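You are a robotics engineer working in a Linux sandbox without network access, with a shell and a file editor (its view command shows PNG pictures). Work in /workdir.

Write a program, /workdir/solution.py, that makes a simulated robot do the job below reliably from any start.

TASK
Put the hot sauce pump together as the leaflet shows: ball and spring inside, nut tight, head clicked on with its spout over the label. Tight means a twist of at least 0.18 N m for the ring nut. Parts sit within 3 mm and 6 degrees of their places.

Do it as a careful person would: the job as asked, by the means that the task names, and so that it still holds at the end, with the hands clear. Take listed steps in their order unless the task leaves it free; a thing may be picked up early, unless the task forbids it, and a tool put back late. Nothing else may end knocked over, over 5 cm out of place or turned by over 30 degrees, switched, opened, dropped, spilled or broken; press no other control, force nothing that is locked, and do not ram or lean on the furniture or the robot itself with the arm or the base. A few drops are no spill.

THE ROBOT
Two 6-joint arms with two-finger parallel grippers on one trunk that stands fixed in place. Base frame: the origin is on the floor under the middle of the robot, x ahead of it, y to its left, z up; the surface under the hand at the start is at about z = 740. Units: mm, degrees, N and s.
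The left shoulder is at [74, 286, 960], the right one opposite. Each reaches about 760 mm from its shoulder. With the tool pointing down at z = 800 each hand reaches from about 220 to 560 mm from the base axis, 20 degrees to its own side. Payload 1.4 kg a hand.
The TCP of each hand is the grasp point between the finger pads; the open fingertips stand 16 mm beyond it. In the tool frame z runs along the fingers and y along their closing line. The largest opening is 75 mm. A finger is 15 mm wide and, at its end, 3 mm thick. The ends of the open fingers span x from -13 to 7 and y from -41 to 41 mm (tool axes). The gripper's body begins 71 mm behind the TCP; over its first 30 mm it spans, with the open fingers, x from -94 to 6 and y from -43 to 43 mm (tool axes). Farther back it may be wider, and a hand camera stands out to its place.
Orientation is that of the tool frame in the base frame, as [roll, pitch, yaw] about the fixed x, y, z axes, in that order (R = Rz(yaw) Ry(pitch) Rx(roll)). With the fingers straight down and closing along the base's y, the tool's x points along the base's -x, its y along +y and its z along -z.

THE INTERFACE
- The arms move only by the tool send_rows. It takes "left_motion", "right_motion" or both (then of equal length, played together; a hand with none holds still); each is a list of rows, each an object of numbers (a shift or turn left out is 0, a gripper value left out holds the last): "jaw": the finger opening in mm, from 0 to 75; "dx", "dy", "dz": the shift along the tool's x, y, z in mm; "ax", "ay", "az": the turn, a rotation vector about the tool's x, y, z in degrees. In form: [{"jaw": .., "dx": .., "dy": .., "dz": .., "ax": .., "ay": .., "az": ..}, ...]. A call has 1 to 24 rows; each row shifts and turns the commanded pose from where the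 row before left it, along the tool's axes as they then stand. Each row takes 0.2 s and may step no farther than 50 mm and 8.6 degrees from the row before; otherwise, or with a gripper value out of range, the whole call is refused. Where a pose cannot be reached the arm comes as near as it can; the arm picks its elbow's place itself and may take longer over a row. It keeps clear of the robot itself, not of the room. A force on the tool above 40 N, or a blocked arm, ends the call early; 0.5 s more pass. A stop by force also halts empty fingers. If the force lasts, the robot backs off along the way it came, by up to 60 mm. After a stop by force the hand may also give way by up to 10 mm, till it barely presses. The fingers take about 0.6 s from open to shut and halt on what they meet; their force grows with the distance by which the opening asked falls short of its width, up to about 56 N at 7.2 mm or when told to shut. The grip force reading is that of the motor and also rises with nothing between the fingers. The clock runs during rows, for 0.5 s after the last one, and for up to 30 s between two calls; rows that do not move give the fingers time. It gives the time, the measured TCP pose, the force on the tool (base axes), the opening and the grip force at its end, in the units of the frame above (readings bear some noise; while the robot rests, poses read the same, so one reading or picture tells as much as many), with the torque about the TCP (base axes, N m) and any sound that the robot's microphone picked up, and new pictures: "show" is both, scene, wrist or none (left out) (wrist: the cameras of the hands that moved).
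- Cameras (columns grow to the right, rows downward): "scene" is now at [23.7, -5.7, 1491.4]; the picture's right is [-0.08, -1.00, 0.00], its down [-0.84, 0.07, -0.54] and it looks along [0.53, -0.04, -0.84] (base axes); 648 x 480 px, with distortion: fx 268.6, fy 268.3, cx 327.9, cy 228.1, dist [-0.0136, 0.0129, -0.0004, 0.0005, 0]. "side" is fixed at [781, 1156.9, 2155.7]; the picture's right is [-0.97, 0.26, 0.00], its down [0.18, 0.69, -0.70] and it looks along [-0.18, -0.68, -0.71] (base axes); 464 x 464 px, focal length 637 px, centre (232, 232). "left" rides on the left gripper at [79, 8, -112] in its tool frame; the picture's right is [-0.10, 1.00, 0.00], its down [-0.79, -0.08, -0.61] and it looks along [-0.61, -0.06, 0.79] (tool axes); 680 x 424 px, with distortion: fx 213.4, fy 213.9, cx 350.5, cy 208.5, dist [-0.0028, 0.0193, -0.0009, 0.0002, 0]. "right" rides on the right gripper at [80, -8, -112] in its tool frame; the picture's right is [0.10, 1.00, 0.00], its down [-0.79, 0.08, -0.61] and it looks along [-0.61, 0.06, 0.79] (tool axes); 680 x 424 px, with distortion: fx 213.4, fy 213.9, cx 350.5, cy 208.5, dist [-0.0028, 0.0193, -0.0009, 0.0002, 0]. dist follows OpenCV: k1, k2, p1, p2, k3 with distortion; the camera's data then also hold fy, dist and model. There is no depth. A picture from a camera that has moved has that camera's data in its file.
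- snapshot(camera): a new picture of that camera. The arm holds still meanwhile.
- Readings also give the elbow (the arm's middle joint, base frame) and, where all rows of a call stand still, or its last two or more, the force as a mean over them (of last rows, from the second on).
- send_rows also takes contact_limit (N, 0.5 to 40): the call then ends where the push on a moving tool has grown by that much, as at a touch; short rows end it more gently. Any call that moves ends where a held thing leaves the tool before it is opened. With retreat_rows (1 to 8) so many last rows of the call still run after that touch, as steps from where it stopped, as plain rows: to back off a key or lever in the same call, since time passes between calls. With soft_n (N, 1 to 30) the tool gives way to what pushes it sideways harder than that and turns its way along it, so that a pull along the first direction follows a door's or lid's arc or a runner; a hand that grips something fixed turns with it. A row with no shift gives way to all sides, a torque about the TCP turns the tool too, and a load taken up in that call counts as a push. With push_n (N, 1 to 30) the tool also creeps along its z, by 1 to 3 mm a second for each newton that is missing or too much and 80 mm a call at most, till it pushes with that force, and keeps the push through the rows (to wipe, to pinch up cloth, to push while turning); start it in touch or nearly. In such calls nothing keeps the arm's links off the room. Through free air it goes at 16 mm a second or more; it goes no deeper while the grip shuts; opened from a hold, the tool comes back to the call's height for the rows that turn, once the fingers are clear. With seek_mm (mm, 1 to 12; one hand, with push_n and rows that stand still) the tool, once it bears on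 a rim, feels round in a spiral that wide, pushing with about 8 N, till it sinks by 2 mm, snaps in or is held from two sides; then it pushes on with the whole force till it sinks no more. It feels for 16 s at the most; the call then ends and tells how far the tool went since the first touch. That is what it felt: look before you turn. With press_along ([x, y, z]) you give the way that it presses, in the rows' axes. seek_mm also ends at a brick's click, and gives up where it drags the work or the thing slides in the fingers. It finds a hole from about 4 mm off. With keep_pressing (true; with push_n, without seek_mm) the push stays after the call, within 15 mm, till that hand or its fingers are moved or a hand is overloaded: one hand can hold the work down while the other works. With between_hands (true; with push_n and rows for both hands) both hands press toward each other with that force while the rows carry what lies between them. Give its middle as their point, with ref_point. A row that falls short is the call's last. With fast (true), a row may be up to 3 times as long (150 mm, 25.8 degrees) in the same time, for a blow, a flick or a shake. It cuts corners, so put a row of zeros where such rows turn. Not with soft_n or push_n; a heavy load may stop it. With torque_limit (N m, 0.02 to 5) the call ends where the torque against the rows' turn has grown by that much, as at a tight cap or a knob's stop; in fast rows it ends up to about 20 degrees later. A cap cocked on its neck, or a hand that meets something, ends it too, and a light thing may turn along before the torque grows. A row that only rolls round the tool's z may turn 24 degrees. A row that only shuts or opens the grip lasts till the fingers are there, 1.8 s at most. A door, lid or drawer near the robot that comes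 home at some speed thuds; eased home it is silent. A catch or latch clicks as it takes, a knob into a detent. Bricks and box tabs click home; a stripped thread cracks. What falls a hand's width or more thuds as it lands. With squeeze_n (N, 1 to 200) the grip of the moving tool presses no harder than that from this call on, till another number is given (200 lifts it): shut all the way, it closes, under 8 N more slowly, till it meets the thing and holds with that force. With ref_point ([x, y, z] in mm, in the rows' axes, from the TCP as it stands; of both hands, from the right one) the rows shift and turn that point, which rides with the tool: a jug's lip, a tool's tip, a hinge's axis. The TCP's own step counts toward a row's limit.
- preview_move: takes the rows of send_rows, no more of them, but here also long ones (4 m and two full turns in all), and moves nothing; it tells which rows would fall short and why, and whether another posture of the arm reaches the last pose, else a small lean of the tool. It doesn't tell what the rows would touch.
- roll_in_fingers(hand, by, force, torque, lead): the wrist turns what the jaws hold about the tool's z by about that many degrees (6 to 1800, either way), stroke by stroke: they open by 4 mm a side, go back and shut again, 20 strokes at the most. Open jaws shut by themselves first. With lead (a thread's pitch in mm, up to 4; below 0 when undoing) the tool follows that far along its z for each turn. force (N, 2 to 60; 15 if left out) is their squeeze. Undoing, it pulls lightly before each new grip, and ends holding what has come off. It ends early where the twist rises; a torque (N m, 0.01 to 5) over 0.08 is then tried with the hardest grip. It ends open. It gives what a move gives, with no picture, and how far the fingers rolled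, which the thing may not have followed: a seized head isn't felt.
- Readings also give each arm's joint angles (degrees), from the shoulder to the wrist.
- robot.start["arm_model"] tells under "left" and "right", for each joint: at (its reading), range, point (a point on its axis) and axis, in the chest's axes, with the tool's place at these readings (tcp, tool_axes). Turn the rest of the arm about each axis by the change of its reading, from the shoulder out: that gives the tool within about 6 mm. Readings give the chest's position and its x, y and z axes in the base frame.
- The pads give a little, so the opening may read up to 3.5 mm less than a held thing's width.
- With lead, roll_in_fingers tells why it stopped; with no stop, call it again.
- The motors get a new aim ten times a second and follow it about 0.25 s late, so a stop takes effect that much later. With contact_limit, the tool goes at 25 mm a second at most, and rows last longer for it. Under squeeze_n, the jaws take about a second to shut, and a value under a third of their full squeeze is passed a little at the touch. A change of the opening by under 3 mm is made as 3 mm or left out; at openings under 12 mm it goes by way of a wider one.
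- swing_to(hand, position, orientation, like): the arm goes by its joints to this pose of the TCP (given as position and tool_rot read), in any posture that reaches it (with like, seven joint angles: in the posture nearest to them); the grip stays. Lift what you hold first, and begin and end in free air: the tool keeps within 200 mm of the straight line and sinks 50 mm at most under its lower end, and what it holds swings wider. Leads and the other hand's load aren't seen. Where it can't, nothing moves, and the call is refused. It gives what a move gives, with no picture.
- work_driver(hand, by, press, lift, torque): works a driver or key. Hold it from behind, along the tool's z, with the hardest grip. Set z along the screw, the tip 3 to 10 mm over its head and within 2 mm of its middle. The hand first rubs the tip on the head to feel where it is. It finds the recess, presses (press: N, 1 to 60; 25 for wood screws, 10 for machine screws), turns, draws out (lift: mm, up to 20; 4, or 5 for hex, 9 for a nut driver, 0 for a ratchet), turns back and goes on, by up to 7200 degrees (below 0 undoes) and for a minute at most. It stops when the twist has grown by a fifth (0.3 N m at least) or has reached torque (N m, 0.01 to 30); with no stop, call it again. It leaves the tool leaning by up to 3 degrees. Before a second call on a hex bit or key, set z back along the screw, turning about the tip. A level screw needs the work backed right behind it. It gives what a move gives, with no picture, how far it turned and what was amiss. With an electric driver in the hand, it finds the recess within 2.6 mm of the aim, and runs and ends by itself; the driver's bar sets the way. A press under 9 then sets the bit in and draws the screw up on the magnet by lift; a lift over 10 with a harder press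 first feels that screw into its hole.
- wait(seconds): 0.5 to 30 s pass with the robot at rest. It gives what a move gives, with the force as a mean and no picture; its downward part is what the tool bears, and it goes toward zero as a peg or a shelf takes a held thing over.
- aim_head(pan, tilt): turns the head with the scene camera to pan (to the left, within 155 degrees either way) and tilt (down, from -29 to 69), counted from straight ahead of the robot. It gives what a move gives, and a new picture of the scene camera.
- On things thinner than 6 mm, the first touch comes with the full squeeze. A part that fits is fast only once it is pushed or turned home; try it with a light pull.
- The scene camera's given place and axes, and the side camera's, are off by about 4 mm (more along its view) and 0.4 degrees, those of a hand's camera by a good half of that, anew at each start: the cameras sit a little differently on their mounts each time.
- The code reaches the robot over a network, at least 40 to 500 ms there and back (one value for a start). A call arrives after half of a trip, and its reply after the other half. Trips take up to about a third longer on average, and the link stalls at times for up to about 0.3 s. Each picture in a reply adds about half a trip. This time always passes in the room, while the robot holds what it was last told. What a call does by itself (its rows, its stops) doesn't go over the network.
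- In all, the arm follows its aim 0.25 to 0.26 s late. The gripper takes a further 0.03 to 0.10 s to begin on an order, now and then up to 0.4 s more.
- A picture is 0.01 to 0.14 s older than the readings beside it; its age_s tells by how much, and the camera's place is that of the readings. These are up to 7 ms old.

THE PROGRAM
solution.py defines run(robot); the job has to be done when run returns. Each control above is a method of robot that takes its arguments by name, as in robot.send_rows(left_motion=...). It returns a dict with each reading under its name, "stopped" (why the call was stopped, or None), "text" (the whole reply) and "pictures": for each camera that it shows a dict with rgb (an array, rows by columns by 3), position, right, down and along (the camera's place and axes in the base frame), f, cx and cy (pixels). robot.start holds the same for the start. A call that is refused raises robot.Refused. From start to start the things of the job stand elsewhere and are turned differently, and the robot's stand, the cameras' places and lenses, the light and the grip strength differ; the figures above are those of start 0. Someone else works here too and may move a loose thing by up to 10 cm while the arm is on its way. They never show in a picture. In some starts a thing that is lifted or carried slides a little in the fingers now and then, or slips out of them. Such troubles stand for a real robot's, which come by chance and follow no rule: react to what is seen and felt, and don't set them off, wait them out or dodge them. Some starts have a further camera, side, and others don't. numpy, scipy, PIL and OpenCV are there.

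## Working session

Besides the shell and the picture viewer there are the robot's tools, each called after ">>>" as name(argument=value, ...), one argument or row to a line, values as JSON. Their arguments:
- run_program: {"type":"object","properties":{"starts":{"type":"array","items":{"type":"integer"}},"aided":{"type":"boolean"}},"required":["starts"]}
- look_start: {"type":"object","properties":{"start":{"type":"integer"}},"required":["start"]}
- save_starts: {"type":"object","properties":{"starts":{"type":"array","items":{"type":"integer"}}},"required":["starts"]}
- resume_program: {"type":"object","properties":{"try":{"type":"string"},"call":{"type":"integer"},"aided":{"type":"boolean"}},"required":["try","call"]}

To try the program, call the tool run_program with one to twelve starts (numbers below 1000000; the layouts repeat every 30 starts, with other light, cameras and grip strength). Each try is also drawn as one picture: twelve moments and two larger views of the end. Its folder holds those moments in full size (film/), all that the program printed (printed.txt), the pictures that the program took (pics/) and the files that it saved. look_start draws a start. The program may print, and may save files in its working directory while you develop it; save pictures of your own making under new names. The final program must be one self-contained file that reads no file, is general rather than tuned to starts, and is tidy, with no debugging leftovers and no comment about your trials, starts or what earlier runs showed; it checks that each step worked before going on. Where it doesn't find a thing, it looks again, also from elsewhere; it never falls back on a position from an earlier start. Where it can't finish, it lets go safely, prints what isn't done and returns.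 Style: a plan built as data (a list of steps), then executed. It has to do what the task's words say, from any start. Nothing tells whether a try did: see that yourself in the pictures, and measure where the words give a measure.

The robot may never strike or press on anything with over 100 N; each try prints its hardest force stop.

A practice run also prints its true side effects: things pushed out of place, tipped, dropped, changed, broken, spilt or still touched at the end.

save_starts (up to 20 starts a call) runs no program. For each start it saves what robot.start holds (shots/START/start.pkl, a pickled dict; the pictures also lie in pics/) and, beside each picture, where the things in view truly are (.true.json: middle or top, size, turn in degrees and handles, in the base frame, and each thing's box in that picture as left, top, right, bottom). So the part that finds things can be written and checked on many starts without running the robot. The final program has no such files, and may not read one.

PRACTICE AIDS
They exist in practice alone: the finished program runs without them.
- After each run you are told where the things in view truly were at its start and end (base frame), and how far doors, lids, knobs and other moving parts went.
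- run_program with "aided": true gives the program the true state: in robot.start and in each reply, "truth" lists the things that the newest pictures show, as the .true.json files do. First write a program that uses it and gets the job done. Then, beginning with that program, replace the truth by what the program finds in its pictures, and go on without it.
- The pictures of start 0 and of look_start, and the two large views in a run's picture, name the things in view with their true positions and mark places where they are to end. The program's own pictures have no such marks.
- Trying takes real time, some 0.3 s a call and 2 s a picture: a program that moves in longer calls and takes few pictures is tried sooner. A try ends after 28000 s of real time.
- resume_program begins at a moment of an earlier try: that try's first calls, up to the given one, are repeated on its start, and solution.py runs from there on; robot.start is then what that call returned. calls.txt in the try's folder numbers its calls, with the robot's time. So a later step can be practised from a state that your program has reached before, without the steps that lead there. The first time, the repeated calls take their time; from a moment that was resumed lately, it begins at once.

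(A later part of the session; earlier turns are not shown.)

```bash
cd /workdir && ls && wc -l src/* && cat build.sh && cat src/f_world.py src/h_plan.py
```

```text
bak
build.sh
dev
pics
runs
shots
solution.py
src
start0
tab.py
v
    92 src/a_geometry.py
   260 src/b_solids.py
   134 src/c_kinematics.py
    99 src/d_parts.py
   205 src/e_view.py
   179 src/f_world.py
   140 src/g_rig.py
   414 src/h_plan.py
    70 src/i_eyes.py
   242 src/j_find.py
   184 src/k_scout.py
   250 src/l_handling.py
   314 src/m_assembly.py
    58 src/n_main.py
  2641 total
#!/bin/bash
# build.sh [dev files...]
cd /workdir; cat src/*.py "$@" > solution.py; python - <<'P'
s=open('/workdir/solution.py').read().rstrip('\n')+'\n'; open('/workdir/solution.py','w').write(s); compile(s,'solution.py','exec'); print(len(s.splitlines()),'lines')
P
# --------------------------------------------------------------------------- what is known, as a Kalman filter
# Its state holds each arm's joint errors (lasting offsets, and play that changes with every move),
# each camera's seat on its hand, and each thing's pose on what carries it.

JOINT_OFFSET = np.array([1.0, 1.0, 1.0, 2.2, 2.2, 2.2])
JOINT_PLAY = np.array([0.18, 0.08, 0.08, 0.1, 0.1, 0.12])
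CAMERA_SEAT = (2.2, 2.2, 2.2, 0.3, 0.3, 0.3)
ON_TABLE = (8.0, 8.0, 0.15, 0.1, 0.1, 4.0)
PROPPED = (8.0, 8.0, 6.0, 7.0, 7.0, 4.0)
JOSTLED = np.array([5.0, 5.0, 0.05, 0.05, 0.05, 3.0])
SLID = np.array([2.0, 0.4, 3.0, 1.0, 6.0, 4.0])
GOOD_FIT = 0.36
GLIMPSE = 0.22
CLOSE_RANGE = 220.0     # within this the ball shows a plain outline too


def camera_of(hand):
    return hand + " camera"


@dataclass
class Node:
    slot: slice
    parent: str = None
    pose: np.ndarray = None


class World:
    def __init__(self):
        names = [camera_of(hand) for hand in HANDS] + list(KINDS)
        self.nodes = {hand: Node(slice(12 * i, 12 * i + 12)) for i, hand in enumerate(HANDS)}
        self.nodes.update({name: Node(slice(24 + 6 * i, 30 + 6 * i)) for i, name in enumerate(names)})
        self.cov = np.diag(np.r_[JOINT_OFFSET, JOINT_PLAY, JOINT_OFFSET, JOINT_PLAY, np.ones(6 * len(names))] ** 2)
        self.joints = {}
        self.error = {hand: np.zeros(12) for hand in HANDS}

    def known(self):
        return [name for name in KINDS if self.root(name) in HANDS or self.nodes[self.root(name)].pose is not None]

    def standing(self):
        return [name for name in self.known() if self.root(name) not in HANDS]

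    def held_by(self, hand):
        return next((name for name in self.known() if self.nodes[name].parent == hand), None)

    def root(self, name):
        parent = self.nodes[name].parent
        return name if parent is None else self.root(parent)

    def posture(self, hand):
        return self.joints[hand] + self.error[hand][:6] + self.error[hand][6:]

    def pose(self, name):
        if name is None:
            return np.eye(4)
        if name in HANDS:
            return tool_pose(name, self.posture(name))
        return self.pose(self.nodes[name].parent) @ self.nodes[name].pose

    def put(self, name, pose, spread, parent=None):
        """Set a pose anew, given in the base frame, with spreads along and about its parent's axes."""
        node = self.nodes[name]
        node.parent, node.pose = parent, inverse(self.pose(parent)) @ pose
        self.cov[node.slot, :] = self.cov[:, node.slot] = 0
        self.loosen(name, spread)

    def loosen(self, name, spread):
        slot = self.nodes[name].slot
        self.cov[slot, slot] += np.diag(np.square(spread)) if np.ndim(spread) == 1 else spread

    def slacken(self, name, size=1.0):
        """Allow for an arm having bent, or for a thing having slid in the fingers or been jostled where it stands."""
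        node = self.nodes[name]
        if name in HANDS:
            self.loosen(name, size * np.r_[np.zeros(6), 2.5 * JOINT_PLAY])
        elif node.parent in HANDS:
            about_tcp = np.eye(6)
            about_tcp[:3, 3:] = np.radians(np.cross(np.eye(3), node.pose[:3, 3] - 8 * Z)).T
            self.loosen(name, about_tcp @ np.diag(np.square(size * SLID)) @ about_tcp.T)
        else:
            self.loosen(name, size * JOSTLED)

    def forget(self, name):
        self.nodes[name].parent = self.nodes[name].pose = None

    def adopt(self, other):
        self.nodes, self.cov, self.error = other.nodes, other.cov, other.error

    def arm_moved(self, hand, joints, shaken=False, drift=0.008):
        travel = np.abs(joints - self.joints.get(hand, joints))
        kept = np.r_[np.ones(6), np.exp(-(travel + 2.0 * shaken) / 0.4)]
        slot = self.nodes[hand].slot
        self.joints[hand] = joints
        self.error[hand] *= kept
        self.cov[slot, :] *= kept[:, None]
        self.cov[:, slot] *= kept
        play = np.sqrt(JOINT_PLAY ** 2 * (1 - kept[6:] ** 2) + 0.02 ** 2)
        self.loosen(hand, np.r_[np.full(6, drift * math.sqrt(travel.sum())), play])

    def revisit(self, shot):
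        """Take the arm to stand as it stood for an earlier picture."""
        self.arm_moved(shot.hand, shot.joints, drift=0.0)
        self.slacken(shot.hand, 0.7)

    def camera_at(self, shot):
        return tool_pose(shot.hand, shot.joints + self.error[shot.hand][:6]) @ self.nodes[camera_of(shot.hand)].pose

    def motion(self, name, point):
        """How a point that rides on a node shifts and turns with each element of the state."""
        rates = np.zeros((6, len(self.cov)))
        while name is not None:
            node = self.nodes[name]
            if name in HANDS:
                for i, (place, axes) in enumerate(joint_frames(name, self.posture(name))):
                    axis = joint_sign(name, i) * axes[:, JOINT_AXIS[i]]
                    column = np.r_[np.radians(np.cross(axis, point - place)), axis]
                    rates[:, node.slot.start + i] = rates[:, node.slot.start + 6 + i] = column
            else:
                axes, lever = self.pose(node.parent)[:3, :3], point - self.pose(name)[:3, 3]
                rates[:, node.slot] = np.block([[axes, np.radians(np.cross(axes.T, lever)).T], [0 * axes, axes]])
            name = node.parent
        return rates

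    def seen_from(self, name, observer):
        """A node's pose in another's frame, and how that is nudged by each element of the state."""
        pose, base = self.pose(name), self.pose(observer)
        rates = self.motion(name, pose[:3, 3]) - self.motion(observer, pose[:3, 3])
        return inverse(base) @ pose, np.kron(np.eye(2), base[:3, :3].T) @ rates

    def blockers(self, camera, name):
        """The other things that may stand in the line of sight to this one."""
        eye = self.pose(camera)
        target = carry(inverse(eye) @ self.pose(name), Z * KINDS[name].height / 2)
        found = []
        for other in self.known():
            pose = inverse(eye) @ self.pose(other)
            middle = carry(pose, Z * KINDS[other].height / 2)
            nearest = target * np.clip(middle @ target / (target @ target), 0, 1)
            sizes = [math.hypot(KINDS[n].radius, KINDS[n].height / 2) for n in (name, other)]
            if other != name and norm(middle - nearest) < sum(sizes):
                found.append((KINDS[other].shape, inverse(pose)))
        return found

    def fit(self, view, hand, name, shape=None):
        """Fit a thing where it is expected in a hand's picture."""
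        expected, rates = self.seen_from(name, camera_of(hand))
        blockers = [] if shape else self.blockers(camera_of(hand), name)
        spread = rates @ self.cov @ rates.T + self.doubt(name, expected)
        shapes = [shape or KINDS[name].shape]
        if name == BALL and norm(expected[:3, 3]) < CLOSE_RANGE:
            shapes.append(Shape(shapes[0].solids))
        return max((fit_shape(view, each, expected, spread, blockers) for each in shapes), key=lambda fit: fit.score)

    def absorb(self, hand, name, fit):
        """Take in a fit that was made just now."""
        expected, rates = self.seen_from(name, camera_of(hand))
        spread = rates @ self.cov @ rates.T + self.doubt(name, expected)
        gain = self.cov @ rates.T @ np.linalg.inv(np.eye(6) + fit.weight @ spread)
        change = gain @ fit.pull
        self.cov -= gain @ fit.weight @ rates @ self.cov
        self.cov = (self.cov + self.cov.T) / 2
        for key, node in self.nodes.items():
            if key in HANDS:
                self.error[key] += change[node.slot]
            elif node.pose is not None:
                node.pose = nudged(node.pose, change[node.slot])

    def doubt(self, name, pose):
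        """Covariance of the errors that remain in a fit however many edges it has. They grow with the range,
        and are greater for a small thing half hidden by the fingers."""
        distance, ray = norm(pose[:3, 3]), unit(pose[:3, 3])
        across, along, turned = max(distance, 120) / 900, distance / (25 if name == BALL else 80 if name == HEAD else 350), 0.15
        if self.nodes[name].parent in HANDS and name not in BULKY:
            across, along, turned = (0.8, 7.0, 3.0) if KINDS[name].shape.tint is WIRY else (0.3, 3.0, 1.5)
        doubt = np.diag(np.repeat([across, turned], 3) ** 2)
        doubt[:3, :3] += np.outer(ray, ray) * along ** 2
        return doubt


# --------------------------------------------------------------------------- choosing grips, places and paths

HEADINGS = np.arange(0.0, 360.0, 5.0)
TILTS = np.r_[-165.0, -150, -140:-120:5, -120:-60:15, -60:40:10, 38:60:3, 63, 68, 75:120:15, 120:141:5, 150:181:15]
PLATFORM = Shape([Block(250, 480, 0, 895, at=frame((-80, 0, 0))), Round(70, 895, 1500)])
TABLE_FRONT = 215.0
SPOTS = np.array([(x, y, TABLE) for x in range(250, 560, 30) for y in range(-450, 361, 30)], float)
PARKED = np.array([-35.0, -10.0, 95.0, 70.0, 90.0, 0.0])
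RAISED = np.array([0.0, 0.0, 72.0, 72.0, 90.0, 0.0])
HOVER = 45.0
LIFT = 35.0


@dataclass
class Margins:
    """What a grip has to leave free: degrees in the joints, and mm to the table, to obstacles and for lifting."""
    joints: float
    table: float
    room: float
    lift: float
    gape: float


AMPLE, TIGHT = Margins(3.5, 2.0, 2.0, LIFT, 1.0), Margins(1.2, 0.0, -3.0, 15.0, 0.5)


@dataclass
class Move:
    """A way to take a thing and to put it down: the tool's pose on it as it is taken, and the tool's at the end."""
    cost: float = math.inf
    hand: str = None
    pinch: Pinch = None
    grip: np.ndarray = None
    tool: np.ndarray = None

    def goal(self):
        return self.tool @ inverse(self.grip)


def cheapest(moves):
    return min([Move(), *moves], key=lambda move: move.cost)


def other_hand(hand):
    return HANDS[hand == HANDS[0]]


def reach_to(hand, points):
    return np.linalg.norm((points - SHOULDER[hand])[..., :2], axis=-1)


def is_fallen(pose):
    return pose[..., 2, 2] < 0.7


def lean_of(tools):
    return np.degrees(np.arccos(np.clip(-tools[..., 2, 2], -1, 1)))


def stance_of(name, pose):
    return min(KINDS[name].stances, key=lambda stance: abs(abs(stance.tilt) - angle_between(pose[:3, 2], Z)))


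def stance_pose(name, stance):
    """The pose of a thing that has its middle over the origin."""
    axes = turn(stance.tilt * X)
    return frame(stance.height * Z - flat(axes[:, 2]) * KINDS[name].height / 2, axes)


def on_table(pose):
    """The pose stood upright on the table."""
    return frame(flat(pose[:3, 3]) + TABLE * Z, swing_onto(pose[:3, 2], Z) @ pose[:3, :3])


def at_rest(name, pose):
    """The pose in which a thing ends when it is let go on the table."""
    return on_table(pose) if stance_of(name, pose).topples else pose


def pad_point(pinch):
    """The middle of the pads in the tool frame."""
    return np.array([np.interp(pinch.depth, (4, 10), (1.0, -2.5)), 0.0, FINGER_TIP - pinch.depth])


def grips_for(pinch):
    """Tool poses in a thing's frame, for each heading and tilt."""
    pad, headings = pad_point(pinch), np.array((90, 270) if pinch.out else HEADINGS)[:, None]
    axes = about(2, headings) @ about(0, (90, -90)) if pinch.endwise else pointing(headings, TILTS)
    too_low = pinch.floor - pinch.height - (axes @ (FINGER_CORNERS - pad).T)[..., 2, :].min(-1)
    return frames(pinch.point() + np.maximum(too_low, 0)[..., None] * Z - axes @ pad, axes)


def closes_level(poses, grips):
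    """Whether the fingers close along a level line, as they must on a fallen thing."""
    return np.abs((poses @ grips)[..., 2, 1]) < np.where(is_fallen(poses), 0.1, 0.9)


def misses_bulges(pinch, grips):
    """Whether the fingers close clear of the thing's wider sections."""
    clear, axes = np.ones(grips.shape[:-2], bool), grips[..., :3, :3]
    for height, aside in itertools.product(pinch.bulges, (-12, 0, 12)):
        offsets = height * Z + aside * np.cross(Z, axes[..., 1]) - grips[..., :3, 3]
        x, _, z = np.moveaxis(np.einsum("...i,...ij", offsets, axes), -1, 0)
        clear &= (z > FINGER_TIP + 2) | (x > FINGER_BACK + 2) | (x < np.interp(-z, -FINGER[:, 0], FINGER[:, 2]) - 2)
    return clear


def rim_grips():
    """Tool poses in the jar's frame that take it by a wall."""
    kind, grips = KINDS[JAR], []
    pot = kind.shape.solids[0]
    half = np.array([pot.half_x, pot.half_y, 0]) - pot.wall / 2
    for out, along in ((X, Y), (-X, Y), (Y, X), (-Y, X)):
        for share, way, tilt in itertools.product(np.arange(-0.6, 0.7, 0.2), (1, -1), (-15, 0, 15, 30, 45, 55, 65, 75)):
            axes = pointing(bearing(way * along), tilt)
            grips.append(frame(half * (out + share * along) + kind.pinch.height * Z - axes @ pad_point(kind.pinch), axes))
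    return np.array(grips)


def wide_opening(pinch):
    return min(OPEN, pinch.width + pinch.gape * max(26, 42 - pinch.width))


def thing_spheres(name, pose):
    """Spheres that cover a thing at this pose."""
    kind = KINDS[name]
    if name == LID:
        spheres = [(x, y, 8, 14) for x in (-46, -23, 0, 23, 46) for y in (-66, -44, -22, 0, 22, 44, 66)]
    elif name == JAR:
        spheres = [(x, y, z, 13) for x in np.linspace(-44, 44, 5) for y in np.linspace(-64, 64, 7) for z in (10, 35, 100)]
    elif name == HEAD:
        spheres = [(0, 0, 15, 20)] + [(0, y, 14, 14) for y in (-30, -52, -74, -94)]
    else:
        r = min(kind.radius, kind.height / 2)
        ring = spokes(6) * (kind.radius - r) if kind.radius > r + 3 else np.zeros((1, 3))
        spheres = [(x, y, z, r) for x, y, _ in ring for z in np.linspace(r, kind.height - r, int(kind.height / r))]
    spheres = np.array(spheres, float)
    return np.c_[carry(pose, spheres[:, :3]), spheres[:, 3]]


def room_around(spheres, obstacles):
    """The least distance from the spheres to the obstacles."""
    return min([math.inf] + [(shape.distance(carry(inverse(pose), spheres[:, :3])) - spheres[:, 3]).min()
                             for shape, pose, _ in obstacles])


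def spaced(hand, stops, pace=26.0):
    """Postures on the way through the stops, a row's length apart."""
    path = [stops[0]]
    for a, b in zip(stops, stops[1:]):
        fine = tool_pose(hand, a + np.linspace(0, 1, 9)[:, None] * (b - a))
        steps = np.abs([gap(p, q) for p, q in zip(fine, fine[1:])]).sum(0)
< truncated lines 364-399 >
...tres[..., 2] - floor
        for shape, pose, reach in obstacles:
            near = np.linalg.norm(centres - pose[:3, 3], axis=-1) < reach + radii + 40
            if near.any():
                room[near] = np.minimum(room[near], shape.distance(carry(inverse(pose), centres[near])))
        for centre, radius in zip(*arm_spheres(other_hand(hand), other_posture, np.array([(-20, 0, -90, 125.0)]))):
            room = np.minimum(room, np.linalg.norm(centres - centre, axis=-1) - radius)
        return (room - radii).min(-1)

    def costs(self, hand, tools, rise, opening, obstacles, allowed=True):
        """The cost of each tool pose, which must also work when raised and when drawn back."""
        cost = np.full(tools.shape[:-2], np.inf)
        able = allowed & (tools[..., 2, 2] < 0.2)
        variants = [tools[able], frames(tools[able][:, :3, 3] + rise * Z, tools[able][:, :3, :3])]
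        variants += [tools[able] @ frame(-back * Z) for back in (HOVER / 2, HOVER)]
        postures = posture_for(hand, np.stack(variants, -3))
        room = room_in_joints(postures).min(-1)
        able[able] = roomy = room > self.margins.joints
        if roomy.any():
            postures, spheres = postures[roomy], hand_spheres(opening)
            spheres[spheres[:, 2] > 5, 3] -= 4
            above = self.clearance(hand, postures[:, 0], spheres, [])
            clear = np.minimum(self.clearance(hand, postures, spheres, obstacles, floor=-math.inf), 16)
            wrist = np.abs(postures[:, 0] - JOINT_ZERO)
            fair = 60 / np.minimum(room[roomy], 20) + wrist[:, 4] / 12 + wrist[:, 5] / 40 + 20 / np.clip(above, 1, 16)
            fair += 40 / np.maximum(clear.min(-1) + 0.2 * clear.mean(-1), 1) + 5 * np.maximum(2 - clear.min(-1), 0)
            cost[able] = np.where((clear.min(-1) > self.margins.room) & (above > self.margins.table), fair, np.inf)
        for tried_hand, tried in self.failed:
            cost += 5 * (tried_hand == hand) * (np.linalg.norm((tools - tried) * (1, 1, 1, 0.012), axis=(-2, -1)) < 0.5)
        return cost

    def takings(self, name, pose, steepest=180.0, anywhere=False):
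        """For each hand and pinch that can take a thing from a pose, or from a like pose anywhere:
        these, the grips and their costs."""
        obstacles, found = self.obstacles(name) + [self.obstacle(name, pose)], []
        for hand, pinch in itertools.product(HANDS, self.pinches_for(name, pose)):
            grips = grips_for(pinch)
            lean = lean_of(pose @ grips)
            allowed = closes_level(pose, grips) & misses_bulges(pinch, grips) & (lean_of(grips) < steepest + 1) & (lean < 80)
            if anywhere:
                costs = np.where(allowed & (lean < 60), lean / 5, np.inf)
            else:
                costs = lean / 5 + self.costs(hand, pose @ grips, self.margins.lift, wide_opening(pinch), obstacles, allowed)
            if np.isfinite(costs).any():
                found.append((hand, pinch, grips, costs))
        return found

    def best_move(self, name, takings, goals, rise=LIFT):
        """The cheapest way to bring a thing to one of the goals."""
        symmetry, obstacles, moves = KINDS[name].symmetry, self.obstacles(name), []
        for (hand, pinch, grips, pick), goal in itertools.product(takings, goals):
            useful = closes_level(goal, grips) & (np.isfinite(pick) if symmetry else np.isfinite(pick).any(0))
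            place = self.costs(hand, goal @ grips, rise, wide_opening(pinch), obstacles, useful)
            spun = np.indices(place.shape)[0] if symmetry else np.broadcast_to(place.argmin(0), place.shape)
            total = pick + np.take_along_axis(place, spun, 0)
            i, j = np.unravel_index(total.argmin(), total.shape)
            moves.append(Move(total[i, j], hand, pinch, grips[i, j], goal @ grips[spun[i, j], j]))
        return cheapest(moves)

    def free_spots(self, name, stance, hands, reserved=()):
        """Lists of poses in which a thing may be put at one free place each, the handiest places first."""
        obstacles = self.obstacles(name) + list(reserved)
        room = np.min([shape.distance(carry(inverse(pose), SPOTS + z * Z)) for shape, pose, _ in obstacles for z in (7, 100)], 0)
        stretch = np.min([np.abs(reach_to(hand, SPOTS) - 320) for hand in hands], 0)
        cost = np.linalg.norm(SPOTS - self.world.pose(name)[:3, 3], axis=1) / 250 + (stretch / 70) ** 2
        period, taken = 360 if stance.tilt % 180 else KINDS[name].symmetry or 1, []
        for spot in SPOTS[np.argsort(cost + 150 / np.clip(room, 1, 110))]:
            if all(norm(spot - other) > 40 for other in taken) and len(taken) < 40:
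                poses = [frame(spot, turn(yaw * Z)) @ stance_pose(name, stance) for yaw in np.arange(0, period, 30)]
                footprints = [thing_spheres(name, at_rest(name, pose)) for pose in poses]
                poses = [pose for pose, spheres in zip(poses, footprints)
                         if (spheres[:, 0] - spheres[:, 3]).min() > TABLE_FRONT and room_around(spheres, obstacles) > 22]
                if poses:
                    taken.append(spot)
                    yield poses

    def relay(self, name, hands, onward=lambda pose: 0.0, reserved=()):
        """The best move to a free place near these hands; onward gives the cost of going on from there.
        A fallen thing is stood up, or else put so that it can be stood up in the fewest further moves."""
        pose, stances, tried, next_goals = self.world.pose(name), KINDS[name].stances, [], []
        takings = self.takings(name, pose)

        def further(goal):
            if is_fallen(at_rest(name, goal)):
                return self.best_move(name, self.takings(name, goal), next_goals).cost
            return onward(at_rest(name, goal))

        for stance in stances[:stances.index(stance_of(name, pose)) + 1] if takings else ():
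            ideal, moves = self.takings(name, frame(TABLE * Z) @ stance_pose(name, stance), anywhere=True), []
            next_goals = list(itertools.islice((goal for goal in tried if self.best_move(name, ideal, [goal]).hand), 30))
            tried = []
            for goals in self.free_spots(name, stance, HANDS if stance.tilt else hands, reserved):
                tried += goals
                for some in [[goal] for goal in goals] if stance.tilt else [goals]:
                    move = self.best_move(name, takings, some)
                    if move.hand:
                        move.cost += min(further(move.goal()), 100.0) + 0.4 * len(moves)
                        moves.append(move)
                if sum(move.cost < 100 for move in moves) >= 4:
                    break
            if moves:
                return cheapest(moves)
        return Move()

    def resting_place(self, hand, name):
        """A pose on the table to which a hand can bring what it holds."""
        held, obstacles = self.world.nodes[name].pose, self.obstacles()
        for stance in KINDS[name].stances:
            for goals in self.free_spots(name, stance, [hand]):
                spins = (0,) if KINDS[name].symmetry else HEADINGS
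                goals = np.array([goal @ frame(axes=turn(spin * Z)) for goal in goals for spin in spins])
                costs = self.costs(hand, goals @ inverse(held), LIFT, OPEN, obstacles, closes_level(goals, inverse(held)))
                if np.isfinite(costs.min()):
                    return goals[costs.argmin()]
        raise Trouble(f"there is no place to put the {name} down")

    def vantages(self, hand, name, tool, drawback):
        """Tool poses near this one at which the hand's camera has bare table behind the held thing, the best first;
        drawback gives a further cost of a pose."""
        nodes, obstacles, kind = self.world.nodes, self.obstacles(), KINDS[name]
        tools = frames(tool[:3, 3] + np.concatenate([r * spokes(12) for r in (50, 90, 130)]), tool[:3, :3])
        costs = self.costs(hand, tools, 0, OPEN, obstacles)
        for i, pose in enumerate(tools):
            eye, middle = (pose @ nodes[camera_of(hand)].pose)[:3, 3], carry(pose @ nodes[name].pose, kind.height / 2 * Z)
            stretch = np.linspace(1, (eye[2] - TABLE) / (eye[2] - middle[2]), 12)[:, None]
            sight = np.c_[eye + stretch * (middle - eye), stretch * min(kind.radius + 6, 60 if name in BULKY else 30)]
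            clutter = max(-room_around(sight, obstacles), TABLE_FRONT + sight[-1, 3] - sight[-1, 0], 0)
            costs[i] += norm(pose[:3, 3] - tool[:3, 3]) / 40 + clutter / 2 + drawback(pose)
        found = []
        for pose in tools[np.argsort(costs)[:np.isfinite(costs).sum()]]:
            if all(norm(pose[:3, 3] - other[:3, 3]) > 80 for other in found):
                found.append(pose)
        return found[:3] or [tool]

    def jar_path(self):
        """The stops on the jar's cheapest way to where an arm can stand over it, and the parts in that way."""
        pose, others = self.world.pose(JAR), [name for name in self.world.standing() if name != JAR]
        body = thing_spheres(JAR, frame(axes=pose[:3, :3]))
        shifts = np.stack(np.mgrid[-480:61:15, -330:331:15], -1)
        places = pose[:3, 3] + np.dstack([shifts, np.zeros(shifts.shape[:2])])
        centres = places[:, :, None] + body[:, :3]
        room = np.array([(shape.distance(carry(inverse(at), centres)) - body[:, 3]).min(-1)
                         for shape, at, _ in map(self.obstacle, others)])
        start = np.argwhere(~shifts.any(-1))[0]
        hits = room < np.minimum(20, room[:, start[0], start[1]] - 1)[:, None, None]
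        crowds = room < np.where([is_fallen(self.world.pose(name)) for name in others], 130, 40)[:, None, None]
        prices = np.array([math.inf if KINDS[name].pinch is None else 1.5 + (name in BULKY) for name in others])
        nearer, farther = np.sort([reach_to(hand, places) for hand in HANDS], 0)
        comfort = np.maximum(nearer - 350, 0) / 25 + 4 * step_up(farther, 455, 20)
        fit = (nearer > 250) & (nearer < 405) & ((centres[..., 0] - body[:, 3]).min(-1) > TABLE_FRONT)
        best = (math.inf, None, None)
        for end in np.argwhere(fit):
            for stops in ([start, end], [start, (end[0], start[1]), end], [start, (start[0], end[1]), end]):
                line = np.concatenate([np.linspace(a, b, 30) for a, b in zip(stops, stops[1:])])
                cells = line.round().astype(int)
                blocking = hits[:, cells[:, 0], cells[:, 1]].any(1)
                blocking |= crowds[:, end[0], end[1]] & np.isfinite(prices) & (end != start).any()
                steps = 15 * np.linalg.norm(np.diff(line, axis=0), axis=1)
                length = steps @ (1 + np.maximum(nearer[cells[1:, 0], cells[1:, 1]] - 520, 0) / 40)
                cost = comfort[tuple(end)] + length / 120 + 0.6 * (length > 0) * len(stops) + prices[blocking].sum()
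                if cost < best[0]:
                    best = (cost, [places[tuple(stop)] for stop in stops], list(itertools.compress(others, blocking)))
        if best[1] is None:
            raise Trouble("the jar cannot be brought within reach")
        return best[1:]

    def lane(self, stops):
        """Obstacles that keep the jar's way free, and some room round its last stop."""
        axes, pot = self.world.pose(JAR)[:3, :3], KINDS[JAR].shape.solids[0]
        places = [(place, 6) for a, b in zip(stops, stops[1:]) for place in np.linspace(a, b, int(norm(b - a) / 30) + 2)]
        return [(Shape([Block(pot.half_x + room, pot.half_y + room, 0, pot.high)]), frame(place, axes), math.inf)
                for place, room in places + [(stops[-1], 30)]]

    def best_drag(self, end):
        """The best grip on the jar's wall for sliding it toward a place, and how far that grip takes it."""
        pose, grips, pinch, moves = self.world.pose(JAR), rim_grips(), KINDS[JAR].pinch, []
        way, obstacles = flat(end - pose[:3, 3]), self.obstacles(JAR)
        levers = grips[:, :3, 3] @ pose[:3, :3].T
        awkward = np.abs(np.cross(unit(way), levers)[:, 2]) / 25 - levers @ unit(way) / 40 + 12 * (1 + grips[:, 2, 2])
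        for hand in HANDS:
            cost = self.costs(hand, pose @ grips, 0, wide_opening(pinch), obstacles + [self.obstacle(JAR)])
            for share in (0.25, 0.5, 0.75, 1.0):
                there = moved(pose, share * way) @ grips
                cost = np.maximum(cost, self.costs(hand, there, 0, wide_opening(pinch), obstacles, np.isfinite(cost)))
                i = (cost + awkward).argmin()
                moves.append(Move(cost[i] + awkward[i] + 30 * (1 - share), hand, pinch, grips[i], there[i]))
        return cheapest(moves)

    def exits(self, hand, posture):
        """Ways out of a posture, as lists of stops: straight up for a stretch, then some way toward the raised posture."""
        pose = tool_pose(hand, posture)
        rises = posture_for(hand, frames(pose[:3, 3] + np.arange(30, 181, 30)[:, None] * Z, pose[:3, :3]))
        stops = [posture, *itertools.takewhile(lambda rise: room_in_joints(rise) > 0, rises)]
        return [stops[:count] + [stops[count - 1] + share * (RAISED - stops[count - 1]) * (0, 1, 1, 1, 0.5, 0)]
                for count in range(1, len(stops) + 1) for share in (0, 0.15, 0.3, 0.55, 1)]

    def route(self, hand, start, end, opening):
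        """Postures that lead from start to end, as directly as leaves room."""
        held, spheres, obstacles = self.world.held_by(hand), hand_spheres(opening), self.obstacles()
        if held:
            spheres = np.r_[spheres, thing_spheres(held, self.world.nodes[held].pose)]
        ends, other = np.array([start, end]), self.world.posture(other_hand(hand))
        at_ends = np.minimum(self.clearance(hand, ends, spheres, obstacles, other), 28) - 3

        def spare(stops):
            path = spaced(hand, stops)
            away = np.linalg.norm(tool_pose(hand, path)[:, None, :3, 3] - tool_pose(hand, ends)[:, :3, 3], axis=-1)
            needed = np.minimum((at_ends + 0.2 * away).min(1), 28)
            return min((self.clearance(hand, path, spheres, obstacles, other) - needed).min(), 0)

        def length(stops):
            return np.linalg.norm(np.diff(tool_pose(hand, spaced(hand, stops))[:, :3, 3], axis=0), axis=1).sum()

        best, most = [start, end], spare([start, end])
        if most < 0:
            leaving, arriving = ([(length(way), spare(way), way) for way in self.exits(hand, posture)] for posture in ends)
            pairs = sorted(itertools.product(leaving, arriving), key=lambda pair: pair[0][0] + pair[1][0])
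            for (_, out_spare, out), (_, in_spare, into) in pairs:
                if min(out_spare, in_spare) > most:
                    room = min(out_spare, in_spare, spare([out[-1], into[-1]]))
                    if room > most:
                        best, most = out + into[::-1], room
        if most < -12:
            raise Trouble(f"there is no free way for the {hand} arm")
        return spaced(hand, best)[1:]
```

```bash
cd /workdir && cat src/j_find.py src/k_scout.py
```

```text
# --------------------------------------------------------------------------- finding things
# Each picture's cue is laid over level slices above the table and averaged with the other pictures'.
# Where a slice shows the thing's cross-section, its edges are fitted to tell whether it is really there.

CELL = 3.0
WORK_AREA = np.array([(190.0, -660.0), (860.0, 560.0)])
GROUND = np.stack(np.meshgrid(*[np.arange(low, high, CELL) for low, high in WORK_AREA.T], [TABLE], indexing="ij"), -1)[:, :, 0]
SEARCH_RANGE = 680.0
LEAFLET_FROM = 560.0
LEAFLET_YAWS = np.arange(-125, -55, 2.5)


def cue_image(view, cue, table_colour):
    red, green, blue = np.moveaxis(view.colour / table_colour + 0.05, -1, 0)
    if cue == "dark":
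        return step_up(-np.maximum.reduce([red, green, blue]), -0.72, 0.1)
    if cue == "white":
        return step_up(np.minimum.reduce([red, green, blue]), 1.22, 0.1)
    if cue == "red":
        return step_up(1 - green / red, 0.3, 0.1) * step_up(blue / green, 0.8, 0.1)
    if cue == "blue":
        return step_up(1 - red / blue, 0.25, 0.1)
    if cue == "bench":
        return np.maximum(step_up(1 - blue / red, 0.2, 0.08), step_up(1 - np.maximum(red, blue) / green, 0.1, 0.05))
    texture, pale = step_up(view.texture(1.2), 0.55, 0.3), view.colour.min(2) + 20
    if cue == "glint":
        glint = step_up(pale / cv2.morphologyEx(pale, cv2.MORPH_OPEN, disc(13)), 1.13, 0.07)
        return texture * cv2.dilate(glint * step_up(red / blue, 0.78, 0.08) * step_up(green / red, 0.8, 0.08), disc(3))
    if cue == "pale":
        patch = step_up(pale / cv2.morphologyEx(pale, cv2.MORPH_OPEN, np.ones((55, 55))), 1.17, 0.07)
        return np.maximum(texture, patch * cue_image(view, "white", table_colour))
    return texture


def poses_in(name, stance):
    """The poses in which a thing may rest over the origin in a stance."""
    yaws = np.arange(0, 360, 15) if stance.tilt % 180 and name != HEAD else np.arange(0, KINDS[name].symmetry or 1, 7.5)
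    return [frame(axes=turn(yaw * Z)) @ stance_pose(name, stance) for yaw in (LEAFLET_YAWS if name == LEAFLET else yaws)]


def cross_section(name, pose, level):
    """Weights that compare a slice's cells within the thing with those around it."""
    kind = KINDS[name]
    reach = int((max(kind.radius, kind.height / 2 * is_fallen(pose)) + 24) / CELL)
    cells = CELL * np.stack(np.mgrid[-reach:reach + 1, -reach:reach + 1], -1)
    shape = Shape(kind.shape.solids[:1]) if name in BULKY else kind.shape
    outside = shape.distance(carry(inverse(pose), np.dstack([cells, np.full(cells.shape[:2], level)])))
    within, around = outside < 1, (outside > 7) & (outside < 17)
    return (within / within.sum()).astype(np.float32), (around / around.sum()).astype(np.float32)


def slice_at(cells, evidence):
    """The share of the pictures that show the cue, and that show a bench, at each cell."""
    sums = np.tile((0.02, 0.0, 0.1), cells.shape[:2] + (1,))
    for view, back, images in evidence:
        ahead = carry(back, cells)
        distance = np.linalg.norm(ahead, axis=-1)
        seen = (distance < SEARCH_RANGE) & (ahead[..., 2] > 0.42 * distance)
        values = sampled(images, view.pixels(ahead[seen]))
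        values[:, :2] *= values[:, 2:]
        sums[seen] += values * nearness(distance[seen])[:, None]
    return (sums[..., :2] / sums[..., 2:]).astype(np.float32)


def nearness(distance):
    return (400 / np.maximum(distance, 240)) ** 2


@dataclass
class Shot:
    hand: str
    joints: np.ndarray
    view: View


@dataclass
class Candidate:
    pose: np.ndarray
    match: float        # how well the slices show it
    score: float = 0.0  # how well its edges fit
    spread: tuple = ON_TABLE
    misled: int = 0     # how often the fingers have gone there in vain

    def rating(self):
        doubts = 0.12 * self.misled + 0.08 * (self.spread is PROPPED)
        return self.score * min(self.match / 0.27, 1) + 0.25 * self.match - doubts


def distinct(name, a, b):
    """Whether two poses of a thing differ by more than a fit would make up."""
    kind = KINDS[name]
    step = gap(a @ frame(kind.height / 2 * Z), b @ frame(kind.height / 2 * Z))
    turned = max(abs(wrap(step[5], kind.symmetry)) if kind.symmetry else 0, angle_between(a[:3, 2], b[:3, 2]))
    return norm(np.r_[step[:3] / 22, turned / 45]) > 1


class Finder:
    def __init__(self, world):
        self.world = world
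        self.misses = {name: [] for name in KINDS}      # the poses at which the fingers have not found each thing

    def floors(self, name):
        """The cells of each level surface on which a thing may stand, and which of them are free."""
        world = self.world
        others = world.standing()
        raised = -world.nodes[JAR].pose[2, 3] if world.nodes[JAR].parent == name else 0.0
        floors = [(GROUND + raised * Z, GROUND[..., 0] > (LEAFLET_FROM if name == LEAFLET else 0))]
        for other in others:
            if KINDS[other].plate and name not in BULKY:
                pose = world.pose(other)
                i, j = np.maximum((pose[:2, 3] - 130 - WORK_AREA[0]) // CELL, 0).astype(int)
                cells = GROUND[i:i + 87, j:j + 87] + (pose[2, 3] + KINDS[other].plate - TABLE) * Z
                floors.append((cells, KINDS[other].shape.solids[0].across(carry(inverse(pose), cells)) < 4))
        for cells, free in floors:
            for other in others:
                free &= KINDS[other].shape.distance(carry(inverse(world.pose(other)), cells + 7 * Z)) > 3.5
        return floors

    def unexplained(self, shot, cue):
        """The part of a picture that shows neither the gripper nor anything known, flat tops apart."""
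        world, free = self.world, shot.view.free.copy()
        for name in world.known():
            pose, kind = inverse(world.camera_at(shot)) @ world.pose(name), KINDS[name]
            for solid in kind.shape.solids[:1 if name == BOARD else None]:
                ahead = carry(pose, Shape([solid]).edges(inverse(pose)[:3, 3], 6.0)[0])
                ahead = ahead[(ahead[:, 2] > 20) & (np.linalg.norm(ahead[:, :2], axis=1) < 6 * ahead[:, 2])]
                if len(ahead) > 2:
                    hull = cv2.convexHull(np.round(shot.view.pixels(ahead)).astype(np.int32))
                    cv2.polylines(free, [hull], True, 0, 1 if cue == "glint" and name != JAR else 9)
                    if not (kind.plate and solid is kind.shape.solids[0] and cue != kind.cue):
                        cv2.fillConvexPoly(free, hull, 0)
        return free

    def evidence(self, shots, cue):
        """For each picture: its view, the base frame in its camera's, and the images of the cue, of the benches
        beside the table and of what is unexplained."""
        found = []
        for shot in shots:
            table_colour = self.table_colour(shot)
            images = [cue_image(shot.view, key, table_colour) for key in (cue, "bench")] + [self.unexplained(shot, cue)]
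            found.append((shot.view, inverse(self.world.camera_at(shot)), np.dstack(images).astype(np.float32)))
        return found

    def table_colour(self, shot):
        ahead = carry(inverse(self.world.camera_at(shot)), GROUND[20:160:6, 30:-30:6])
        pixels = shot.view.pixels(ahead[shot.view.shows(ahead)])
        return np.median(sampled(shot.view.colour, pixels) if len(pixels) > 20 else shot.view.colour[:200].reshape(-1, 3), 0)

    def guesses(self, name, shots, middle, radius):
        """The likeliest poses of a thing within the radius of a place: in each stance, or showing only its foot."""
        evidence, peaks = self.evidence(shots, KINDS[name].cue), {}
        stances = [stance for stance in KINDS[name].stances if stance.levels]
        for cells, free in self.floors(name):
            free &= np.linalg.norm((cells - middle)[..., :2], axis=-1) < radius
            slices = {z: slice_at(cells + z * Z, evidence) for z in {z for stance in stances for z in stance.levels}}
            for stance, pose in ((stance, pose) for stance in stances for pose in poses_in(name, stance)):
                sections = [cross_section(name, pose, level) for level in stance.levels]
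                matches = [cv2.filter2D(slices[z][..., 0], -1, a - b) for z, (a, b) in zip(stance.levels, sections)]
                on_bench = cv2.filter2D(slices[stance.levels[0]][..., 1], -1, sections[0][1])
                sorts = {stance.tilt: np.mean(matches, 0)} | ({"foot": matches[0]} if len(matches) > 1 else {})
                for sort, match in sorts.items():
                    match = free * (match - on_bench)
                    tops = (match == ndimage.maximum_filter(match, 9)) & (match > max(0.6 * match.max(), 0.12))
                    peaks.setdefault(sort, []).extend(Candidate(frame(cells[i, j]) @ pose, match[i, j])
                                                      for i, j in np.argwhere(tops[4:-4, 4:-4]) + 4)
        found = []
        for group in peaks.values():
            group.sort(key=lambda peak: -peak.match)
            room = len(found) + 4
            for peak in group:
                if len(found) < room and peak.match > 0.65 * group[0].match:
                    if all(distinct(name, peak.pose, other.pose) for other in found):
                        found.append(peak)
        return found

    def trial(self, name, pose, spread, shots, most):
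        """The mean score of a thing in the pictures that show it best, and a copy of the world with it fitted to them.
        A single picture counts for half."""
        world = copy.deepcopy(self.world)
        world.put(name, pose, spread)
        kind, ranked, scores, weights = KINDS[name], [], [], []
        for shot in shots:
            ahead = inverse(world.camera_at(shot)) @ pose
            if norm(ahead[:3, 3]) < SEARCH_RANGE:
                world.revisit(shot)
                share = edges_in(shot.view, kind.shape, ahead, world.blockers(camera_of(shot.hand), name), 6.0).share
                ranked.append((share ** 2 * nearness(norm(ahead[:3, 3])), shot))
        for weight, shot in sorted(ranked, key=lambda entry: -entry[0])[:most]:
            if weight > 0.08:
                world.revisit(shot)
                fit = world.fit(shot.view, shot.hand, name)
                weight = min(weight, fit.edges.share ** 2 * nearness(norm(fit.pose[:3, 3]))) if fit.score else weight
                if fit.score > GOOD_FIT:
                    world.absorb(shot.hand, name, fit)
                scores.append(fit.score)
                weights.append(weight)
        for hand in HANDS:
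            world.revisit(Shot(hand, self.world.joints[hand], None))
        return np.dot(scores, weights) / (sum(weights) + 0.05) * min(len(scores) / 2, 1), world

    def rated(self, name, guess, shots, most=4):
        score, world = self.trial(name, guess.pose, guess.spread, shots, most)
        pose = world.pose(name)
        misled = sum(not distinct(name, pose, miss) for miss in self.misses[name])
        return replace(guess, pose=pose, score=score + stance_of(name, pose).handicap, misled=misled)

    def candidates(self, name, shots, middle, radius):
        """The poses at which the pictures may show a thing that is not known, the best first."""
        found = [self.rated(name, guess, shots) for guess in self.guesses(name, shots, middle, radius)]
        return sorted(found, key=Candidate.rating, reverse=True)

    def reconsidered(self, name, found, shots):
        """The best of some doubtful candidates, each tried again shifted, and propped up on something."""
        variants = []
        for candidate, way in itertools.product(found, (X, Y, -X, -Y)):
            variants.append(replace(candidate, pose=moved(candidate.pose, 15 * way)))
            if name not in (BALL, JAR, BOARD):
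                variants.append(replace(candidate, pose=nudged(candidate.pose, np.r_[9 * Z, 10 * way]), spread=PROPPED))
        variants = sorted((self.rated(name, variant, shots) for variant in variants), key=Candidate.rating)
        return max(found + [self.rated(name, variant, shots, 12) for variant in variants[-3:]], key=Candidate.rating)

    def accept(self, name, candidate, shots):
        self.world.adopt(self.trial(name, candidate.pose, candidate.spread, shots, 12)[1])

    def label_vote(self, shots):
        """Above zero if the pictures show the label on the side of the jar where it is expected, or none opposite."""
        vote = 0.0
        for side in (1, -1):
            red, weight = 0.0, 0.0
            for shot in shots:
                pose = inverse(self.world.camera_at(shot)) @ self.world.pose(JAR)
                ahead = carry(pose, LABEL * (side, side, 1))
                facing = side * pose[:3, 1] @ unit(ahead.mean(0))
                seen = shot.view.shows(ahead)
                if facing > 0.1 and seen.sum() > 6:
                    image = cue_image(shot.view, "red", self.table_colour(shot))
                    red += facing * sampled(image, shot.view.pixels(ahead[seen])).sum() / len(seen)
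                    weight += facing * seen.mean()
            vote += side * (red - 0.2 * weight) / max(weight, 1.0)
        return vote


# --------------------------------------------------------------------------- going round and searching

# Heading toward the middle, reach, height, tilt and roll of the tool for a first look over the table.
SURVEY = ((-25, 300, 1000, 2, 0), (-12, 430, 1000, 14, 15), (20, 440, 1000, 15, -10),
          (22, 260, 1000, -2, 0), (45, 420, 1000, 12, -35), (55, 330, 980, 0, 35))
OUTLOOKS = [(heading, reach, height, np.interp(reach, (300, 540), (0, 35)), roll) for heading, reach, height, roll in
            itertools.product(range(-45, 76, 15), range(220, 541, 80), (905, 990), (-55, 0, 55))]
NEARBY = 170.0
SURE_FIT = 0.56
GOOD_RATING = 0.62
LEAST_RATING = 0.52


def outlook(hand, heading, reach, height, tilt, roll):
    m = MIRROR[hand]
    place = flat(SHOULDER[hand]) + reach * toward(m * heading) + height * Z
    return posture_for(hand, frame(place, pointing(m * heading, tilt) @ turn(m * roll * Z)))


class Scout:
    def __init__(self, robot):
        self.world = World()
        self.rig = Rig(robot, self.world)
        self.eyes = Eyes(self.rig, self.world)
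        self.planner = Planner(self.world)
        self.finder = Finder(self.world)
        self.last_seen = {}

    def note(self, *things):
        pass

    def travel(self, hand, posture, **options):
        rig = self.rig
        if room_in_joints(posture) < -2:
            raise Trouble(f"the {hand} arm cannot reach that far")
        rig.trim[hand] = np.zeros(6)
        rig.play(hand, self.planner.route(hand, rig.goal[hand], posture, rig.width(hand)), **options)

    def is_parked(self, hand):
        return np.abs(self.rig.goal[hand] - PARKED).max() < 5

    def park(self, hand):
        if not self.is_parked(hand):
            self.travel(hand, PARKED)
            self.rig.anchor(hand)

    def go_to(self, hand, pose):
        """Make way for a hand, take it to a pose and look from there."""
        self.park(other_hand(hand))
        self.travel(hand, posture_for(hand, pose))
        self.rig.anchor(hand)
        return self.settle(hand, pose, fade=8)

    def settle(self, hand, pose, ignore=None, **options):
        """Ease to a pose in free air and look from there."""
        self.rig.ease(hand, pose, show="wrist", **options)
        self.rig.learn_sag(hand)
        return self.eyes.study(hand, ignore)

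    def tour(self, stops):
        """A picture from each of these hands and postures."""
        shots = []
        for hand, posture in sorted(stops, key=lambda stop: (stop[0], stop[1][0])):
            self.park(other_hand(hand))
            if self.rig.width(hand) < OPEN - 3:
                self.rig.set_jaw(hand, OPEN)
            self.travel(hand, posture, show="wrist")
            self.eyes.study(hand)
            shots.append(Shot(hand, self.world.joints[hand], self.eyes.view))
        return shots

    def visible(self, hand, tool, points):
        """Which of the points a hand's camera would show from a tool pose."""
        world = self.world
        camera = tool @ world.nodes[camera_of(hand)].pose
        seen = self.eyes.open_view[hand].shows(carry(inverse(camera), points))
        for name in world.known():
            back = inverse(tool @ world.nodes[name].pose if name == world.held_by(hand) else world.pose(name))
            seen[seen] = KINDS[name].shape.depth(carry(back, camera[:3, 3]), carry(back, points[seen])) < 0.5
        return seen

    def best_outlooks(self, points, count):
        """Hands and postures that between them see the points from close by and from several sides."""
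        world, obstacles, stops, sight = self.world, self.planner.obstacles(), [], []
        for hand in HANDS:
            postures = np.array([outlook(hand, *entry) for entry in OUTLOOKS])
            postures = postures[room_in_joints(postures) > 5]
            for posture in postures[self.planner.clearance(hand, postures, hand_spheres(OPEN), obstacles) > 28]:
                tool = tool_pose(hand, posture)
                distances = np.linalg.norm(points - carry(tool, world.nodes[camera_of(hand)].pose[:3, 3]), axis=1)
                stops.append((hand, posture))
                sight.append(self.visible(hand, tool, points) * np.minimum(230 / distances, 1) ** 2)
        chosen, sight, wanted = [], np.array(sight), np.ones(len(points))
        places = np.array([tool_pose(*stop)[:3, 3] for stop in stops])
        for _ in range(count):
            best = (sight @ wanted).argmax()
            chosen.append(stops[best])
            wanted = wanted * (1 - 0.7 * sight[best])
            sight[np.linalg.norm(places - places[best], axis=1) < 70] *= 0.1
        return chosen

    def lose(self, name):
        """Note that a thing, with all that it carries, is not where it was thought to be."""
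        world = self.world
        self.last_seen[name] = place = world.pose(name)[:3, 3]
        if name == world.root(JAR):
            top = max(world.pose(part)[2, 3] + KINDS[part].height for part in world.known() if world.root(part) == name)
            self.planner.shunned[name] = (Shape([Round(195, TABLE, top)]), frame(flat(place)), math.inf)
        world.forget(name)

    def doubt(self, name):
        """Note that a thing could not be taken where it seemed to be."""
        if self.world.nodes[name].parent is None:
            self.finder.misses[name].append(self.world.pose(name))
            self.lose(name)

    def search(self, name):
        """Unless a thing is known, look for it: round its last place, then all over the table. Tells if it is known."""
        world, shots = self.world, []
        likely = self.last_seen.get(name, world.pose(BOARD)[:3, 3] if BOARD in world.known() else None)
        for middle, radius, count, least in ((likely, NEARBY, 5, GOOD_RATING), (TABLE * Z, math.inf, 14, LEAST_RATING)):
            if name not in world.known() and middle is not None:
                cells = GROUND[:170:10, ::10].reshape(-1, 3) + 20 * Z
                cells = cells[np.linalg.norm((cells - middle)[:, :2], axis=1) < 0.7 * radius]
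                shots += self.tour(self.best_outlooks(cells, count)) if len(cells) else []
                self.identify(name, shots, middle, radius, least)
        return name in world.known()

    def locate(self, name):
        if not self.search(name):
            raise Trouble(f"the {name} is nowhere to be seen")

    def locate_all(self):
        """Find whatever is missing, so that nothing gets put on it or pushed into it."""
        for name, kind in KINDS.items():
            if kind.pinch:
                self.locate(name)

    def identify(self, name, shots, middle=TABLE * Z, radius=math.inf, least=LEAST_RATING):
        """Find a thing in the pictures; where they leave a doubt, closer ones are added to them."""
        found = self.finder.candidates(name, shots, middle, radius)
        self.note("found", name, found)
        rivals = [other for other in found if other.rating() > found[0].rating() - 0.12][:3]
        if found and (found[0].score < SURE_FIT or any(distinct(name, found[0].pose, other.pose) for other in rivals)):
            places = np.array([carry(other.pose, KINDS[name].height / 2 * Z) for other in rivals])
            shots += self.tour(self.best_outlooks(places, 4))
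            found = self.finder.candidates(name, shots, middle, radius)
            self.note("found", name, found)
        if found:
            best = found[0] if found[0].score > SURE_FIT else self.finder.reconsidered(name, found[:3], shots)
            self.note("best", name, best)
            if best.rating() > least:
                self.finder.accept(name, best, shots)
                self.planner.shunned.pop(name, None)
                if name == self.world.root(JAR):
                    self.find_label(shots)

    def find_label(self, shots):
        """Turn the jar's frame so that the label is on its -y side."""
        world, vote = self.world, self.finder.label_vote(shots)
        if abs(vote) < 0.1:
            sides = carry(world.pose(JAR), [(0, -85, 65), (0, 85, 65)])
            vote = self.finder.label_vote(shots + self.tour(self.best_outlooks(sides, 4)))
        self.note("label vote", vote)
        if vote < 0:
            node = world.nodes[world.root(JAR)]
            node.pose = node.pose @ frame(axes=turn(180 * Z))

    def survey(self):
        rig = self.rig
        for hand in HANDS:
            rig.anchor(hand)
            rig.play(hand, spaced(hand, [rig.goal[hand], np.r_[PARKED[0], RAISED[1:]]]))
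            self.park(hand)
        shots = self.tour([(hand, outlook(hand, *entry)) for hand in HANDS for entry in SURVEY])
        for name in KINDS:
            if name == LEAFLET:
                for guess in self.finder.guesses(name, shots, TABLE * Z, math.inf)[:1]:
                    self.world.put(name, guess.pose, ON_TABLE)
            elif name not in self.world.known():
                self.identify(name, shots)
        self.locate_all()
```

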